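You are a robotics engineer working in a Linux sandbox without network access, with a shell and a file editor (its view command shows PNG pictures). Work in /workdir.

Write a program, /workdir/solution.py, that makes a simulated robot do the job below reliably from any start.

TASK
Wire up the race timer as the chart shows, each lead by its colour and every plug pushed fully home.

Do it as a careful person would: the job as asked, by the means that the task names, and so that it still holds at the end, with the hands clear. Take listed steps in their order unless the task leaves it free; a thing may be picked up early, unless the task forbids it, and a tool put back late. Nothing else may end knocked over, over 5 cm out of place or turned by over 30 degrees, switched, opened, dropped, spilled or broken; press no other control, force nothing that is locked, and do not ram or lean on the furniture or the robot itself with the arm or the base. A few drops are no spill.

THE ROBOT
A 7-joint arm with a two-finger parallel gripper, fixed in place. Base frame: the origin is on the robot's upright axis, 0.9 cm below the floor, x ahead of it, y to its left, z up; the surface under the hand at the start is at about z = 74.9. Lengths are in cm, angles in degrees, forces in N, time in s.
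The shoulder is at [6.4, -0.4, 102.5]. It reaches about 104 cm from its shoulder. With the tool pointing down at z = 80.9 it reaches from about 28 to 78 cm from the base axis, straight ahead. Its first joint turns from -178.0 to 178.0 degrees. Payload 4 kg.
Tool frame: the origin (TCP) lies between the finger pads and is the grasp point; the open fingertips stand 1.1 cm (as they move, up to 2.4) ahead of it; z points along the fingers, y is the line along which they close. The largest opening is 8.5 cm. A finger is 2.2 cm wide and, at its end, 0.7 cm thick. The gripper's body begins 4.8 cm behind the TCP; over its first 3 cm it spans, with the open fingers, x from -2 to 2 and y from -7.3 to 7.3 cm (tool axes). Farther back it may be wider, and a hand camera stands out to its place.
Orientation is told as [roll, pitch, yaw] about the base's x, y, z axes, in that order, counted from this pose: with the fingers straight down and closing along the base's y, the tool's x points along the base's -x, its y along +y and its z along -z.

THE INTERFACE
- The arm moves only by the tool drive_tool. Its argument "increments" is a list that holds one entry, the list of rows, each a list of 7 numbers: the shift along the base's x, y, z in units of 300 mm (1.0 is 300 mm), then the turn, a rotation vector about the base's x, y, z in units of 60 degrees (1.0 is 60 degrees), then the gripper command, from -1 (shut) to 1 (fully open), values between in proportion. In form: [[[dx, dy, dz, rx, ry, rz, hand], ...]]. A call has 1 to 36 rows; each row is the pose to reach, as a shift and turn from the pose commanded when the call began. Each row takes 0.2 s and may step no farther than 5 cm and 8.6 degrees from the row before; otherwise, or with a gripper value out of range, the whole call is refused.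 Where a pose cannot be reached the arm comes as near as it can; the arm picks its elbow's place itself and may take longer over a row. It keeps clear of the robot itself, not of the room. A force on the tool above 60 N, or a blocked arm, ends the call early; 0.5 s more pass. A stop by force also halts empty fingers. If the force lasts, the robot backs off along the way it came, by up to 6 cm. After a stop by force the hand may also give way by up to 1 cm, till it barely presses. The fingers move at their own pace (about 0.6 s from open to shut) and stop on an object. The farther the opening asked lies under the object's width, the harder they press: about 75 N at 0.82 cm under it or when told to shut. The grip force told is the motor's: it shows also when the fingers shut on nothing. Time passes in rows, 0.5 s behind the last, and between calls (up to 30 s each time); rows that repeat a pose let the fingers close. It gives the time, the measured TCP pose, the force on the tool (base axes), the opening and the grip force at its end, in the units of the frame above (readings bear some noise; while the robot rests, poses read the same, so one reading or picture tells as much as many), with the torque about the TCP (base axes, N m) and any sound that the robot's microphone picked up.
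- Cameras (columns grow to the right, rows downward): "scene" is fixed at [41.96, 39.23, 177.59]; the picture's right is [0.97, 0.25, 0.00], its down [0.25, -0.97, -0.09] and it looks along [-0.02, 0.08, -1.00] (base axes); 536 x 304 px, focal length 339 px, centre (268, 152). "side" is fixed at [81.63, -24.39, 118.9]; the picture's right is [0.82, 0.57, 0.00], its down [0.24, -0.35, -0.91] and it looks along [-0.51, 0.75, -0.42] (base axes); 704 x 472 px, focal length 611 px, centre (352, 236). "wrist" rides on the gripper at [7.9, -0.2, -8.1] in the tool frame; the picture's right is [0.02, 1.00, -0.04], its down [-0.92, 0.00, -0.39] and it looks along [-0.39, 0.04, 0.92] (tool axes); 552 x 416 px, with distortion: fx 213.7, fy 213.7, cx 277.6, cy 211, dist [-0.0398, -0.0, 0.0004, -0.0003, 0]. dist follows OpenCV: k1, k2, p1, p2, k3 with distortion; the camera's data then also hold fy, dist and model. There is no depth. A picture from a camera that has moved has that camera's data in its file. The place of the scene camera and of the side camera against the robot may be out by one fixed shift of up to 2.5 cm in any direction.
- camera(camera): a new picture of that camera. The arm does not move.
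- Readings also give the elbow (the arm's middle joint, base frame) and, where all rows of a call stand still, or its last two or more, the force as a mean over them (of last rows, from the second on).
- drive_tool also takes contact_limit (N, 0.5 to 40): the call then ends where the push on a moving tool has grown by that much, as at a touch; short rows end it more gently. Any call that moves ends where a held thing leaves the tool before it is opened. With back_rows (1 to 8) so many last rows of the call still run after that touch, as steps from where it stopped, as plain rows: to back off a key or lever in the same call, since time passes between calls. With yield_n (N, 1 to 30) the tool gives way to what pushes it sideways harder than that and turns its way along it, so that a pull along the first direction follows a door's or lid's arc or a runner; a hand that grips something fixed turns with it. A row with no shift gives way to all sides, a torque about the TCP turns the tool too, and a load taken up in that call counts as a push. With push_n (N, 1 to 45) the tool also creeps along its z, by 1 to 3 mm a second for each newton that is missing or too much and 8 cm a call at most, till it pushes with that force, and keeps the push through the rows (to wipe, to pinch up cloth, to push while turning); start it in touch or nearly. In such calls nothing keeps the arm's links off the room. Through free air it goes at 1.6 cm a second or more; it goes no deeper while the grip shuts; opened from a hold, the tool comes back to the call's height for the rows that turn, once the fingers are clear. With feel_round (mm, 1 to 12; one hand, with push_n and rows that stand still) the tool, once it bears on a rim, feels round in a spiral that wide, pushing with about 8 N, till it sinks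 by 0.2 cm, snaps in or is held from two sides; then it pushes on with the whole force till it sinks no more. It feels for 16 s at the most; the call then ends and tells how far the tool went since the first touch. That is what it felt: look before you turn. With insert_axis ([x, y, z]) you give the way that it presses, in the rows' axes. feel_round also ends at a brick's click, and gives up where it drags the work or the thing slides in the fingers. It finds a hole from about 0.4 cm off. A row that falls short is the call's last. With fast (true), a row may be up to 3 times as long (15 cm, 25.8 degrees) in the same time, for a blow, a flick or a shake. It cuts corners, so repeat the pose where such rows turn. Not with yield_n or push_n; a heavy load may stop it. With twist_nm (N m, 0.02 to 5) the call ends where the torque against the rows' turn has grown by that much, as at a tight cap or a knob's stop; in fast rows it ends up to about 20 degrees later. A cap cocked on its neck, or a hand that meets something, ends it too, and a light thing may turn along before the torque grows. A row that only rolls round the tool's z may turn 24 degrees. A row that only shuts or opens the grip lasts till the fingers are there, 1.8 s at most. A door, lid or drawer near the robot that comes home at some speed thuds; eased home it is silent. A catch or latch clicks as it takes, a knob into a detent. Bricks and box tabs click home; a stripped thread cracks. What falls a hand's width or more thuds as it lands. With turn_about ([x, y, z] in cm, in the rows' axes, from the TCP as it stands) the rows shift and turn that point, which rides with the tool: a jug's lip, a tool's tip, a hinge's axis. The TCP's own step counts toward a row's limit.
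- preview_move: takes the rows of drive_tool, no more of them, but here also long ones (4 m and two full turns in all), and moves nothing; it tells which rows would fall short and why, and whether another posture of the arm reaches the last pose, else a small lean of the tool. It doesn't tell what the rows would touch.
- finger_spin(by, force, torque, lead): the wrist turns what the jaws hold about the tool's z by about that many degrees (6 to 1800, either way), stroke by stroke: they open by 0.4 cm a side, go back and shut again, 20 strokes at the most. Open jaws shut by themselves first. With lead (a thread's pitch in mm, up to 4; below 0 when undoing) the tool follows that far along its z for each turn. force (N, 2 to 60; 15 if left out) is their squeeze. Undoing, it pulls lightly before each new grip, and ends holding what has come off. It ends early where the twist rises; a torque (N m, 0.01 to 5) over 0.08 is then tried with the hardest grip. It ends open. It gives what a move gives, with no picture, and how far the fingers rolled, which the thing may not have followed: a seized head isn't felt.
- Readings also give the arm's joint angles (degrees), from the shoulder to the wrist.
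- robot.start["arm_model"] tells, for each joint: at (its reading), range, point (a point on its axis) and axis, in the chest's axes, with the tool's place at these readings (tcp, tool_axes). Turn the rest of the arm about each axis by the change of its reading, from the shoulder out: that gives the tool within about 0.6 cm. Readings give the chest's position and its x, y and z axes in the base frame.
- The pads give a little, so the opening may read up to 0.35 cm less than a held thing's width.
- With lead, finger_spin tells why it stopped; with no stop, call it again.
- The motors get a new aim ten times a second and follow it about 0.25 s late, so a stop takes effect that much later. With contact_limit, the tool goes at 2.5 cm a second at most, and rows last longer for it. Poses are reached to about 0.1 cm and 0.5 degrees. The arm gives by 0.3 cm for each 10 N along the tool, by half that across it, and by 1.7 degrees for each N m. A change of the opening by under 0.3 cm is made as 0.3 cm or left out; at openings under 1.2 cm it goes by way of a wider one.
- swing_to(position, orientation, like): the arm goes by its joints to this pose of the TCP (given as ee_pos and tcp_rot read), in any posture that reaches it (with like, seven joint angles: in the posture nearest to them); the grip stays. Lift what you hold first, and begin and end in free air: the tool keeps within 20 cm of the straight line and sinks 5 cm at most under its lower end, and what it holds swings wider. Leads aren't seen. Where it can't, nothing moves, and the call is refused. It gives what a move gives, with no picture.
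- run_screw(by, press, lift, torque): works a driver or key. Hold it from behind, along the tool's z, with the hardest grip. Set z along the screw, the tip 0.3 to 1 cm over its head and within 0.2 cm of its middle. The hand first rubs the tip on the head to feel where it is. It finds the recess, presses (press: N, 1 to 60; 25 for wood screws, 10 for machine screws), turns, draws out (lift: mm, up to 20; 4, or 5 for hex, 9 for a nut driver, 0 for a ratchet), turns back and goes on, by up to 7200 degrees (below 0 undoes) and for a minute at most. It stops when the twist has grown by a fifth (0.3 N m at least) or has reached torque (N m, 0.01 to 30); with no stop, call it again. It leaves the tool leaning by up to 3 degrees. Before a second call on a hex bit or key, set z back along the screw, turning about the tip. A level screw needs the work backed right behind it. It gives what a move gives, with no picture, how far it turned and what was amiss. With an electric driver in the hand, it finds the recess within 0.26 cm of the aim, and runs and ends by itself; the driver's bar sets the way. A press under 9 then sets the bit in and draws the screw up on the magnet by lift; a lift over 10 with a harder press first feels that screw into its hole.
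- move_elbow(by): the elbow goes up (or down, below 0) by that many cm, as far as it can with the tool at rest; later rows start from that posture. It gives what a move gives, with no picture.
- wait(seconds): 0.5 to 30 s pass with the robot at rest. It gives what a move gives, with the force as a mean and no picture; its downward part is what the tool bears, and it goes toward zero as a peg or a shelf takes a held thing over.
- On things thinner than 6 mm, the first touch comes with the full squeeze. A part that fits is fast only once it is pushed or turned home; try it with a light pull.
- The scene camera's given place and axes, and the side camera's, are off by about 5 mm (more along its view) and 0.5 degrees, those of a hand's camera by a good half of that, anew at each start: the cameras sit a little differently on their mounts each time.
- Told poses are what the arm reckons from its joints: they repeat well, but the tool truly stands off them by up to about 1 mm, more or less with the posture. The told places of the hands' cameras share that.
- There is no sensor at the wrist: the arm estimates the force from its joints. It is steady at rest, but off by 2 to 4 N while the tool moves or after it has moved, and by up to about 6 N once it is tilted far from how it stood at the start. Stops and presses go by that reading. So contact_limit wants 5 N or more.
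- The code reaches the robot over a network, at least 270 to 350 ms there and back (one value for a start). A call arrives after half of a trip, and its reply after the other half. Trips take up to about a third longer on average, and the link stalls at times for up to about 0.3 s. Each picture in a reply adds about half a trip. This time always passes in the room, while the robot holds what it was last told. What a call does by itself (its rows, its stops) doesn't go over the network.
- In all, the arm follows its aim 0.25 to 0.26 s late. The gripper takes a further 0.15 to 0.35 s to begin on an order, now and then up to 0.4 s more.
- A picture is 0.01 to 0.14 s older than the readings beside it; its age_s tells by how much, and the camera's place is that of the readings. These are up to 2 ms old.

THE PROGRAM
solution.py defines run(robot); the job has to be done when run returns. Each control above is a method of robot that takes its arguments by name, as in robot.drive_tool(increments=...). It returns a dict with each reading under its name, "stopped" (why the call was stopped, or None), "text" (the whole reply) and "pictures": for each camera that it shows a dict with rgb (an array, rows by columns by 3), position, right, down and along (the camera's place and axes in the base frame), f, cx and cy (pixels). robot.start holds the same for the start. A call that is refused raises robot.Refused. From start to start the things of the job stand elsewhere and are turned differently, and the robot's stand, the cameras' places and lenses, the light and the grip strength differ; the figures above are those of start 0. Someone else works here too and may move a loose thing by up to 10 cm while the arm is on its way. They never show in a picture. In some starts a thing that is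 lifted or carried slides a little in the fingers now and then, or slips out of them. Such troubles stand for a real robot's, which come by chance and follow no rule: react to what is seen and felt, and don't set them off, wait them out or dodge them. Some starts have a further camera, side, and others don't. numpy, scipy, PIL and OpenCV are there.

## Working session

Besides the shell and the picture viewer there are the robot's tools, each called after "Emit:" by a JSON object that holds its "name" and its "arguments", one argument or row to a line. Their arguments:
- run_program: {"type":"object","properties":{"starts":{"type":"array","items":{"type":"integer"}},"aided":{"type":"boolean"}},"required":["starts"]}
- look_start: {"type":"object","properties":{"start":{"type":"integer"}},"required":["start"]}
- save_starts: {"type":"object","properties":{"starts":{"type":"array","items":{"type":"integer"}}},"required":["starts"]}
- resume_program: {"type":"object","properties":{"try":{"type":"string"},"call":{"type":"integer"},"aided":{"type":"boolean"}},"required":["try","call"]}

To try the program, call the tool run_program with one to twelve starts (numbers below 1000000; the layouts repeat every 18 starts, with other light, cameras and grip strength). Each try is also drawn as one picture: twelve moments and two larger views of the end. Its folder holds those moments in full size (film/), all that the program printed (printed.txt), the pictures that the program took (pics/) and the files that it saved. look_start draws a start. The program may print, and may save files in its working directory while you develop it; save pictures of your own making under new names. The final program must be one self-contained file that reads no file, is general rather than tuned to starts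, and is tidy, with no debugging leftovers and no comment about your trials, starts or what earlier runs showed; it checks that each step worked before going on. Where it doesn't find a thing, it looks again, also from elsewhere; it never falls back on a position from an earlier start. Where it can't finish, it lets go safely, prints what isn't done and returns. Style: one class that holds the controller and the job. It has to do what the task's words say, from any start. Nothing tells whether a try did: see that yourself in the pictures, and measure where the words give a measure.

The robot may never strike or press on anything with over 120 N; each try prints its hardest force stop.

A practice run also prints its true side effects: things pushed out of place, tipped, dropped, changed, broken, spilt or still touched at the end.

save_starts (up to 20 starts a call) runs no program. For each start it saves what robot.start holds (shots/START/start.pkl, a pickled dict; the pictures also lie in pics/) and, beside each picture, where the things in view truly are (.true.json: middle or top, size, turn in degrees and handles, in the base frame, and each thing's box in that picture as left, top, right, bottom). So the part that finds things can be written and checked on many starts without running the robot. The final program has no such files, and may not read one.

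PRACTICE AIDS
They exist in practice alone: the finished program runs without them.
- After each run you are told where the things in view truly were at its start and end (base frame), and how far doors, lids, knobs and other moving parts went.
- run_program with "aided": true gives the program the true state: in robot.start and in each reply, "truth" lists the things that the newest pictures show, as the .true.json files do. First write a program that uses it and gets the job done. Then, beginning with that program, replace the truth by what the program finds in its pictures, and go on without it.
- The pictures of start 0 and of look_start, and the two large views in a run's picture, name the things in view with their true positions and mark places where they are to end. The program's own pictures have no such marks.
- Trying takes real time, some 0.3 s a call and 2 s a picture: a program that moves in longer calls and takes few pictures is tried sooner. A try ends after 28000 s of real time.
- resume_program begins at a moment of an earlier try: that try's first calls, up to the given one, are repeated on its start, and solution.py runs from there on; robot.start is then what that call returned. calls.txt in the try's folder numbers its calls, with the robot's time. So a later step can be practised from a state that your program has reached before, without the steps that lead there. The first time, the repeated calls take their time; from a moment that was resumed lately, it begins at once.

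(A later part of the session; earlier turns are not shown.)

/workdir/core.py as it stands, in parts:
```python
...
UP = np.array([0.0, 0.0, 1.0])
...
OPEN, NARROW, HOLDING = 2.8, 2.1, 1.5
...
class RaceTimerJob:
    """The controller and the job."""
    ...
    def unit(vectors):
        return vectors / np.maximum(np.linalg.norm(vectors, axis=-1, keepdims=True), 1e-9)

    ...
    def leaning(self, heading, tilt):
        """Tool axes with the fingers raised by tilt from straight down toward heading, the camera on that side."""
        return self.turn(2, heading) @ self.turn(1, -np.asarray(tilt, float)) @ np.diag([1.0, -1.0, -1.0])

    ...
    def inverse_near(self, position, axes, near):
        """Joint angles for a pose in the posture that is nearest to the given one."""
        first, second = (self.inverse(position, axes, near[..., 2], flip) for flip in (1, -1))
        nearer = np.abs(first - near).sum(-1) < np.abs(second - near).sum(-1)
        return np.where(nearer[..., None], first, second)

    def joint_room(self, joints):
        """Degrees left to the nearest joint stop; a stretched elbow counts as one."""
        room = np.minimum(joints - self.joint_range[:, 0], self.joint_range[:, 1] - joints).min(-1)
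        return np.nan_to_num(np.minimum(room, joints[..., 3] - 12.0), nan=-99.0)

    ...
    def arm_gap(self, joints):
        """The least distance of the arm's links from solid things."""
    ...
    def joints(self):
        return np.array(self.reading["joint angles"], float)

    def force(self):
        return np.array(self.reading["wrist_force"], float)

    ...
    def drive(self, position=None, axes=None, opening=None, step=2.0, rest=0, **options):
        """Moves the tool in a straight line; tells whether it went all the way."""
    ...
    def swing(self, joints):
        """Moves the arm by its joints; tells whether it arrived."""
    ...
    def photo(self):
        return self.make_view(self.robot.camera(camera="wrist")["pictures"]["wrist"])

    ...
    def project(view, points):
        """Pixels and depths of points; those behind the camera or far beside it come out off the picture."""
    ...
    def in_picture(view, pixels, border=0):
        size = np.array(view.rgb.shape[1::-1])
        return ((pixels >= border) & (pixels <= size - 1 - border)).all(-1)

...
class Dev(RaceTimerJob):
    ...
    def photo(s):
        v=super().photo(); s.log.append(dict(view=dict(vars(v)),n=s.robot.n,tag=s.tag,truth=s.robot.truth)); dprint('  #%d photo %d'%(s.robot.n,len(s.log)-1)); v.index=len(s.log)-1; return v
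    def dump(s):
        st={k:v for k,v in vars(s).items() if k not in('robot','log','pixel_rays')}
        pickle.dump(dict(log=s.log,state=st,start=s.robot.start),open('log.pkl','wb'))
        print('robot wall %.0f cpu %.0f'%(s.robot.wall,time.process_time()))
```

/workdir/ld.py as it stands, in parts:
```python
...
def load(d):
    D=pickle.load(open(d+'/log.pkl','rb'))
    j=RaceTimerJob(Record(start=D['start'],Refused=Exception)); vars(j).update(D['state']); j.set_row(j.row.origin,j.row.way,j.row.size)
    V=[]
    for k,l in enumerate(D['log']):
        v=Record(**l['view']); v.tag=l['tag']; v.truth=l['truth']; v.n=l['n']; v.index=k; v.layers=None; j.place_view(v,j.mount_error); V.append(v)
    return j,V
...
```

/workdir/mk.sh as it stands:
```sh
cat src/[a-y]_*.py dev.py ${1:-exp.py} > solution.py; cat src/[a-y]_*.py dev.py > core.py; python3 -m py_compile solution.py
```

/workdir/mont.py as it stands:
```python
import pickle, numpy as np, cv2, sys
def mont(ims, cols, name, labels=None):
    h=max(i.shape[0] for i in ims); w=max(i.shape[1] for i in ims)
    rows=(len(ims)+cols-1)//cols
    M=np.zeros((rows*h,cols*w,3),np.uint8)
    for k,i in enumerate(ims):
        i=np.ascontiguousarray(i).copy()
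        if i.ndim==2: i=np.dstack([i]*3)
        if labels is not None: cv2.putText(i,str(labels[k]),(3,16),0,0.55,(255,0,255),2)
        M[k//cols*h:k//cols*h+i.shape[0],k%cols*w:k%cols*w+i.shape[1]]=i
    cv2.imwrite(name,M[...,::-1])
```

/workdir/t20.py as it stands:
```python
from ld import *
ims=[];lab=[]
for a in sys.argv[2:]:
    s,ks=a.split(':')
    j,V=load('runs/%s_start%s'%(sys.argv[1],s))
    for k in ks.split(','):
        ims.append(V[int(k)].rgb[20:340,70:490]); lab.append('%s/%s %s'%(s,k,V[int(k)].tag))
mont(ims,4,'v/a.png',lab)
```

View /workdir/v/a.png

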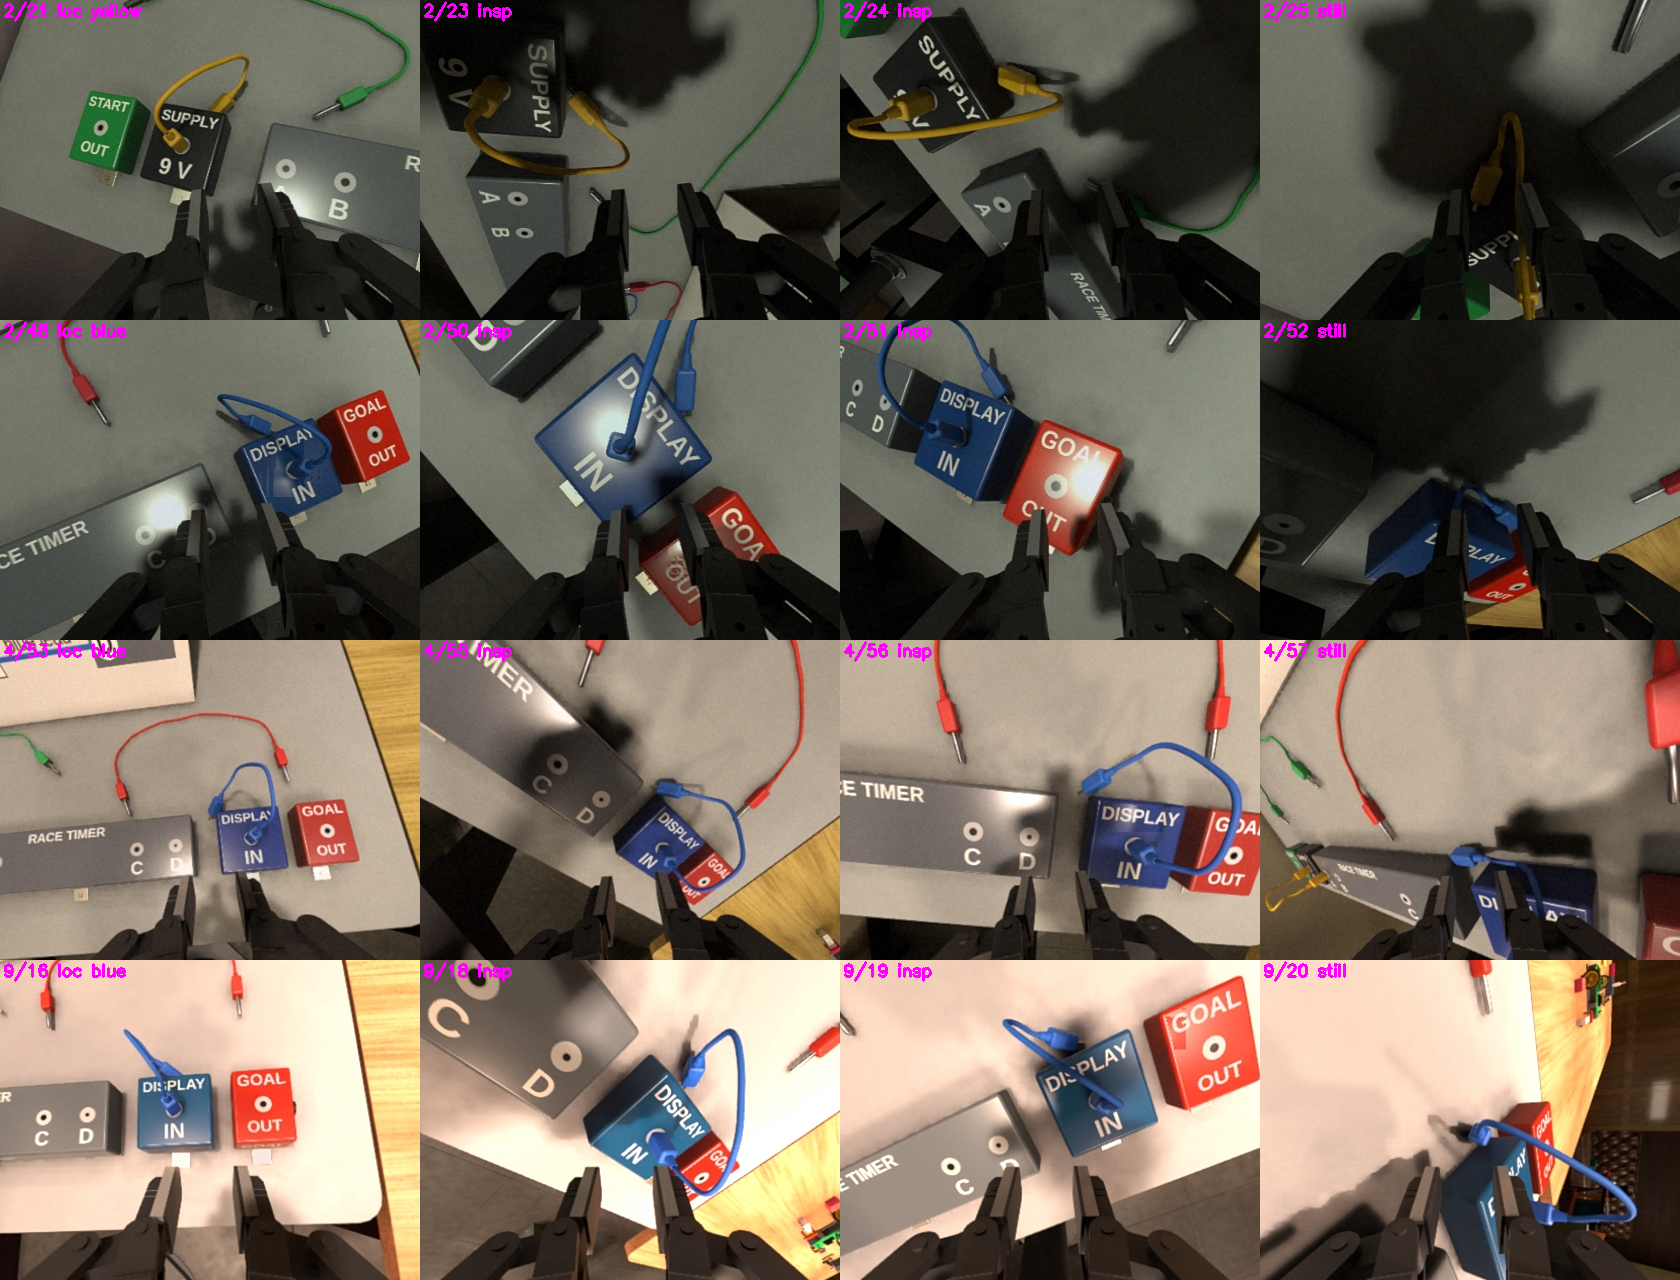

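```bash
cd /workdir && export OMP_NUM_THREADS=1 OPENBLAS_NUM_THREADS=1 && sed -i 's/rgb\[20:340,70:490\]/rgb[0:330,30:530]/; s/mont(ims,4/mont(ims,3/' t20.py && python3 t20.py 011 6:70,73,75 9:56,59,61 9:71,91,101; for s in 6:GOAL 9:GOAL; do grep -A22 "^PLAN ${s#*:} socket None" runs/011_start${s%:*}/dev.txt | head -22 | sed -E "s/'stopped': 'stopped in row ([0-9]+): the force on the tool changed by as much as was asked.*/touch@\1/; s/  +/ /g" | cut -c1-150; done
```

```text
PLAN GOAL socket None cost 3.0/10.4 slant 110 hold [-0.22 -0. 2.11] open 2.8 toolz [ 0.29 0.19 -0.94] -> at [ 8.91 -37.3 -0.36] head 69 legs 3
 #354 swing t 770.9 [76.19, 28.93, 81.33] F [1.2, 1.1, 0.7] g 2.76 q [15, 75, 0, 21, -19, 78, 74] dq 0 {'stops so far': '2, the hardest at 66 N'}
 #355 photo 73
STILL True photo 73 0.13 err [-0.03 -0.07 0. ] truetilt 90
 #356 drive t 774.8 [76.28, 30.29, 77.55] F [1.3, 1.1, 0.2] g 2.76 q [16, 78, 0, 20, -19, 76, 74] {'contact_limit': 9} {'stops so far': '2, the hardes
 #357 drive t 776.3 [76.28, 30.26, 77.55] F [1.2, 1.1, 0.5] g 1.48 q [16, 78, 0, 20, -19, 76, 74] {'stops so far': '2, the hardest at 66 N'}
TAKE True
 #358 drive t 778.0 [76.32, 30.25, 80.55] F [1.6, 1.1, 0.6] g 1.48 q [16, 77, 0, 17, -19, 79, 72] {'stops so far': '2, the hardest at 66 N'}
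 #359 swing t 779.6 [74.7, 29.49, 80.49] F [1.9, 0.6, 0.8] g 1.48 q [15, 76, -1, 21, -18, 80, 84] dq 1 {'stops so far': '2, the hardest at 66 N'}
 #360 swing t 781.2 [72.42, 28.38, 80.02] F [1.6, 0.8, 0.0] g 1.48 q [14, 74, -2, 24, -17, 82, 92] dq 2 {'stops so far': '2, the hardest at 66 N'}
 #361 swing t 783.2 [68.97, 25.9, 80.7] F [2.1, 0.9, 0.4] g 1.48 q [13, 71, -1, 31, -18, 85, 110] dq 1 {'stops so far': '2, the hardest at 66 N'}
CARRY True
LAYDOWN
 #362 drive t 785.7 [68.88, 25.98, 77.64] F [2.1, -0.3, 2.2] g 1.48 q [13, 73, -2, 32, -18, 82, 111] {'contact_limit': 8} {'stops so far': '2, the har
 #363 drive t 786.9 [68.87, 25.98, 77.65] F [2.0, -0.6, 1.9] g 2.84 q [14, 72, -2, 34, -18, 81, 111] {'stops so far': '2, the hardest at 66 N'}
 #364 drive t 789.5 [69.66, 24.75, 81.47] F [1.6, 1.0, 1.1] g 2.81 q [12, 71, -2, 29, -17, 86, 110] {'contact_limit': 15} {'stops so far': '2, the har
 #365 swing t 798.8 [46.96, 38.0, 96.1] F [0.7, 1.0, 0.4] g 2.76 q [59, 33, 1, 86, 35, 60, -53] dq 1 {'stops so far': '2, the hardest at 66 N'}
 #366 photo 74
 #367 swing t 802.9 [60.59, 28.69, 94.38] F [1.1, 1.5, 0.7] g 2.76 q [32, 27, 1, 107, 52, 10, -40] dq 4 {'stops so far': '2, the hardest at 66 N'}
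 #368 swing t 806.5 [51.19, 23.31, 96.02] F [1.7, 0.9, 1.3] g 2.76 q [4, 22, -1, 129, 76, -40, -34] dq 1 {'stops so far': '2, the hardest at 66 N'}
 #369 swing t 808.0 [49.37, 23.17, 87.95] F [2.2, 1.3, 1.4] g 2.76 q [3, 32, -2, 129, 76, -40, -33] dq 2 {'stops so far': '2, the hardest at 66 N'}
 #370 photo 75
PLAN GOAL socket None cost 1.9/13.7 slant -110 hold [0.23 0. 2.14] open 2.8 toolz [ 0.34 0.01 -0.94] -> at [ 10.42 -23.08 -0.24] head -114 legs 3
 #273 swing t 612.4 [77.9, 22.67, 79.85] F [0.2, -2.2, 0.1] g 2.8 q [13, 63, 1, 50, -15, 51, -137] dq 1 
 #274 photo 59
STILL True photo 59 0.23 err [-0.11 -0.05 -0. ] truetilt 90
 #275 drive t 616.4 [78.84, 23.69, 76.11] F [2.1, -2.4, 0.3] g 2.8 q [14, 68, 1, 47, -16, 49, -138] {'contact_limit': 9} 
 #276 drive t 618.0 [78.84, 23.64, 76.1] F [1.9, -2.5, 0.1] g 1.44 q [14, 68, 1, 47, -16, 49, -138] 
TAKE True
 #277 drive t 619.6 [78.88, 23.6, 79.11] F [0.3, -1.8, -2.0] g 1.44 q [14, 66, 2, 46, -15, 52, -138] 
 #278 swing t 621.3 [74.88, 24.31, 79.13] F [0.2, -2.0, -1.5] g 1.44 q [14, 63, -1, 50, -14, 55, -130] dq 1 
 #279 swing t 623.2 [72.7, 24.78, 78.9] F [0.9, -2.1, 0.4] g 1.44 q [14, 64, 0, 50, -17, 60, -112] dq 0 
 #280 swing t 626.2 [66.11, 25.35, 79.25] F [0.5, -3.1, -0.2] g 1.44 q [13, 63, -1, 52, -20, 69, -74] dq 1 
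CARRY True
LAYDOWN
 #281 drive t 628.6 [66.06, 25.29, 76.18] F [-0.1, -3.8, -0.4] g 1.44 q [13, 65, -2, 53, -20, 66, -73] {'contact_limit': 8} 
 #282 drive t 630.1 [66.07, 25.3, 76.21] F [-0.2, -3.8, -0.1] g 2.88 q [13, 65, -2, 53, -20, 66, -73] 
 #283 drive t 632.8 [66.57, 24.05, 79.92] F [-0.4, -0.5, 0.3] g 2.88 q [12, 62, -1, 52, -20, 70, -74] {'contact_limit': 15} 
 #284 swing t 634.3 [69.43, 24.56, 91.41] F [-0.5, -2.9, -0.8] g 2.88 q [12, 53, -1, 52, -20, 70, -74] dq 0 
 #285 swing t 637.9 [55.09, 36.25, 106.57] F [2.0, -3.8, -2.1] g 2.88 q [50, 31, 0, 69, 30, 68, -40] dq 0 
 #286 swing t 639.5 [54.9, 36.12, 96.09] F [2.1, -3.3, 1.1] g 2.88 q [50, 41, 0, 69, 30, 69, -40] dq 0 
 #287 photo 60
 #288 swing t 643.9 [69.59, 19.16, 93.33] F [1.3, -2.2, -1.1] g 2.88 q [22, 33, 0, 98, 50, 13, -30] dq 2 
 #289 swing t 647.6 [56.25, 14.0, 94.47] F [1.6, -3.6, -2.7] g 2.88 q [-8, 26, -1, 127, 74, -42, -24] dq 1 
```

View /workdir/v/a.png

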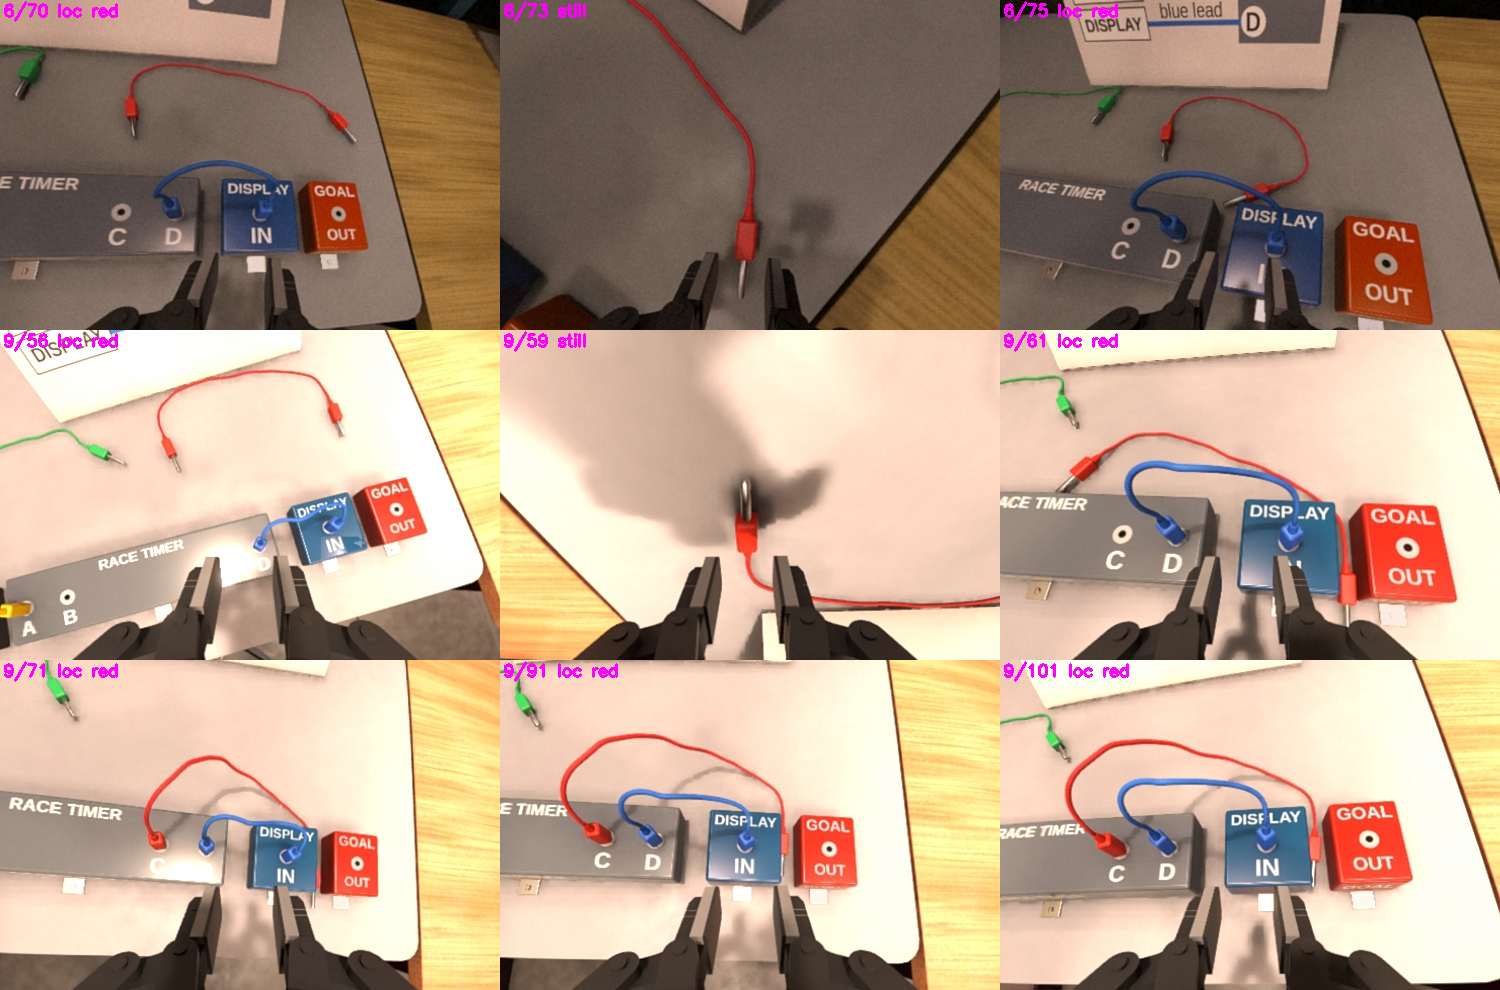

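```bash
cd /workdir && export OMP_NUM_THREADS=1 OPENBLAS_NUM_THREADS=1 && cat > t21.py <<'EOF'
from ld import *
C=[]
for s in (1,3,8):
    j,V=load('runs/011_start%d'%s)
    for v in V:
        P=np.array([[-5,18.5,z] for z in range(60,130,5)],float)
        px,dep=j.project(v,P); ok=j.in_picture(v,px,15)&((px[:,1]<260))
        if ok.sum()>=4: C.append((P[ok,2].max(),s,j,v))
C.sort(key=lambda c:-c[0]); ims=[];lab=[]
for z,s,j,v in C[:6]:
    im=v.rgb.copy(); side=j.unit(np.cross(UP,np.array([-5,18.5,0])-v.position))
    for r,col in ((3,(0,255,0)),(6,(255,0,255))):
        for sg in (-1,1):
            for z in range(0,140,5):
                p=j.project(v,np.array([-5,18.5,z])+side*r*sg)[0]; cv2.circle(im,tuple(p.astype(int).tolist()),3 if z==100 else 1,col,-1)
    ims.append((255*(im/255.)**0.6).astype(np.uint8)); lab.append('%d/%d'%(s,v.index))
print(len(C)); mont(ims,3,'v/a.png',lab)
EOF
python3 t21.py; grep -h REFUSED runs/0*/dev.txt | cut -c1-150 | awk '{$1=""; print}' | sort | uniq | head -30
```

```text
3
 REFUSED swing_to it found no way there; nothing moved [ 68.7 45.6 -30.6 101.8 -99.8 -40.9 43.2]
 REFUSED swing_to it found no way there; nothing moved [ 73.81 2.74 0. 63.95 -5.83 73.59 -54.56]
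 REFUSED swing_to it found no way there; nothing moved [ 77.37 -8.07 0. 86.25 7.39 51.08 -62.31]
```

View /workdir/v/a.png

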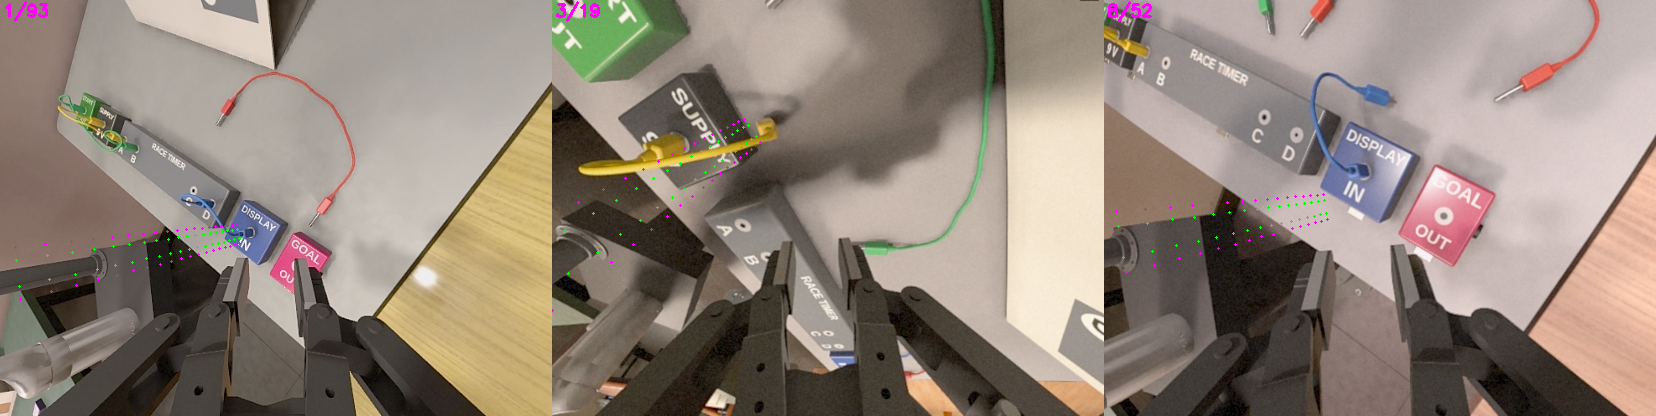

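```bash
cd /workdir && cat > x2.py <<'EOF'
def run(robot):
    j=Dev(robot)
    j.drive(opening=OPEN)
    for pos,head in (((30,45,108),205),((38,20,108),175),((8,48,108),250)):
        for tilt in (60,45,35):
            q=j.inverse_near(np.array(pos,float),j.leaning(head,tilt),j.joints()*[1,1,0,1,1,1,1])
            if j.joint_room(q)>2 and j.swing(q): j.photo(); break
    j.swing(np.array([70,30,0,100,0,-30,0.]))
    for q1 in (80,85,90,94,98,102,106):
        ok=j.swing(np.array([q1,55,0,120,0,-75,0.])); print(q1,ok,j.joints(),j.force())
    j.dump()
EOF
./mk.sh x2.py
```

```text
(no output)
```

Emit:
{"name": "run_program", "arguments": {
  "starts": [3]
}}

```text
start 3: the program ran to its end; ended at 29 s after 11 calls; force stops 0; side effects: none; picture: runs/012_start3/film.png
truly, at the start (base frame, cm): yellow timer lead middle [33.3, 62.1, 75.1]; yellow plug middle [23.8, 63.8, 75.5], turned -83.0 degrees; yellow plug middle [32.7, 54.7, 75.5], turned -55.0 degrees; green timer lead middle [32.9, 67.0, 75.0]; green plug middle [16.9, 68.8, 75.5], turned -28.0 degrees; green plug middle [35.8, 51.2, 75.5], turned -54.0 degrees; red timer lead middle [64.1, 36.1, 75.0]; red plug middle [72.1, 19.2, 75.5], turned -29.0 degrees; red plug middle [46.8, 38.9, 75.5], turned -37.0 degrees; blue timer lead middle [60.9, 31.7, 75.1]; blue plug middle [60.9, 23.4, 75.5], turned -46.0 degrees; blue plug middle [52.4, 31.6, 75.5], turned -44.0 degrees
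truly, at the end (base frame, cm): yellow timer lead middle [33.3, 62.1, 75.1]; yellow plug middle [23.8, 63.8, 75.5], turned -83.0 degrees; yellow plug middle [32.7, 54.7, 75.5], turned -55.0 degrees; green timer lead middle [32.9, 67.0, 75.0]; green plug middle [16.9, 68.8, 75.5], turned -28.0 degrees; green plug middle [35.8, 51.2, 75.5], turned -54.0 degrees; red timer lead middle [64.1, 36.1, 75.0]; red plug middle [72.1, 19.2, 75.5], turned -29.0 degrees; red plug middle [46.8, 38.9, 75.5], turned -37.0 degrees; blue timer lead middle [60.9, 31.7, 75.1]; blue plug middle [60.9, 23.4, 75.5], turned -46.0 degrees; blue plug middle [52.4, 31.6, 75.5], turned -44.0 degrees
80 True [ 80.5  55.    0.6 120.1  -0.2 -75.   -0.5] [ 0.3 -0.2  0.4]
85 True [ 85.   55.    0.2 120.    0.3 -75.   -0.1] [ 0.2 -1.1  0.3]
90 True [ 89.5  55.   -0.8 120.    0.  -75.    0.7] [0.  0.2 0.4]
94 True [ 93.   55.1  -1.3 120.   -0.1 -75.1   1. ] [0.4 0.  0.3]
98 True [ 97.5  55.1  -0.7 120.    0.1 -75.2   0.5] [ 0.2 -0.4  0.9]
102 True [100.1  55.1  -2.5 120.    0.2 -75.2   2. ] [-0.4  0.1  0.6]
106 True [104.5  55.2  -1.9 120.    0.  -75.2   1.4] [0.2 0.2 1.5]
robot wall 17 cpu 0
```

```bash
cd /workdir && export OMP_NUM_THREADS=1 OPENBLAS_NUM_THREADS=1 && cut -c1-140 runs/012_start3/dev.txt | head -8; cat > t22.py <<'EOF'
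from ld import *
D=pickle.load(open('runs/012_start3/log.pkl','rb')); ims=[]
j=RaceTimerJob(Record(start=D['start'],Refused=Exception))
VV=[Record(**l['view']) for l in D['log']]+[load('runs/011_start1')[1][93]]
for v in VV:
    im=cv2.resize((255*(v.rgb/255.)**0.6).astype(np.uint8),None,fx=1.5,fy=1.5); side=j.unit(np.cross(UP,np.array([-5,18.5,0])-v.position))
    for r,col in ((3,(0,255,0)),(6,(255,0,255))):
        for sg in (-1,1):
            for z in range(60,160,5):
                p=j.project(v,np.array([-5,18.5,z])+side*r*sg)[0]*1.5; cv2.circle(im,tuple(p.astype(int).tolist()),4 if z==100 else 2,col,-1)
    ims.append(im); print(v.position)
mont(ims,2,'v/a.png',['']*len(ims))
print(j.arm_gap(np.array([104.5,55.2,-1.9,120,0,-75,0.])))
EOF
python3 t22.py
```

```text
  #1 drive t 1.4 [45.88, 3.39, 102.4] F [0.0, -0.2, 0.2] g 2.85 q [131, -41, 88, 96, 41, 87, 133]   
  #2 swing t 7.4 [38.01, 20.0, 108.02] F [-0.7, 1.6, -0.6] g 2.85 q [19, 32, -3, 68, -14, 112, 152] dq 3  
  #3 photo 0
  #4 swing t 16.6 [31.72, 71.05, 113.32] F [0.4, -1.8, 0.9] g 2.85 q [69, 30, -2, 100, -2, -30, 3] dq 3  
  #5 swing t 20.1 [17.59, 66.65, 89.88] F [0.3, -0.2, 0.4] g 2.85 q [80, 55, 1, 120, 0, -75, 0] dq 1  
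80 True [ 80.5  55.    0.6 120.1  -0.2 -75.   -0.5] [ 0.3 -0.2  0.4]
  #6 swing t 21.6 [11.76, 67.41, 89.92] F [0.2, -1.1, 0.3] g 2.85 q [85, 55, 0, 120, 0, -75, 0] dq 0  
85 True [ 85.   55.    0.2 120.    0.3 -75.   -0.1] [ 0.2 -1.1  0.3]
[ 35.9   20.65 119.29]
[ 68.94  22.47 109.82]
-5.989731842184887
```

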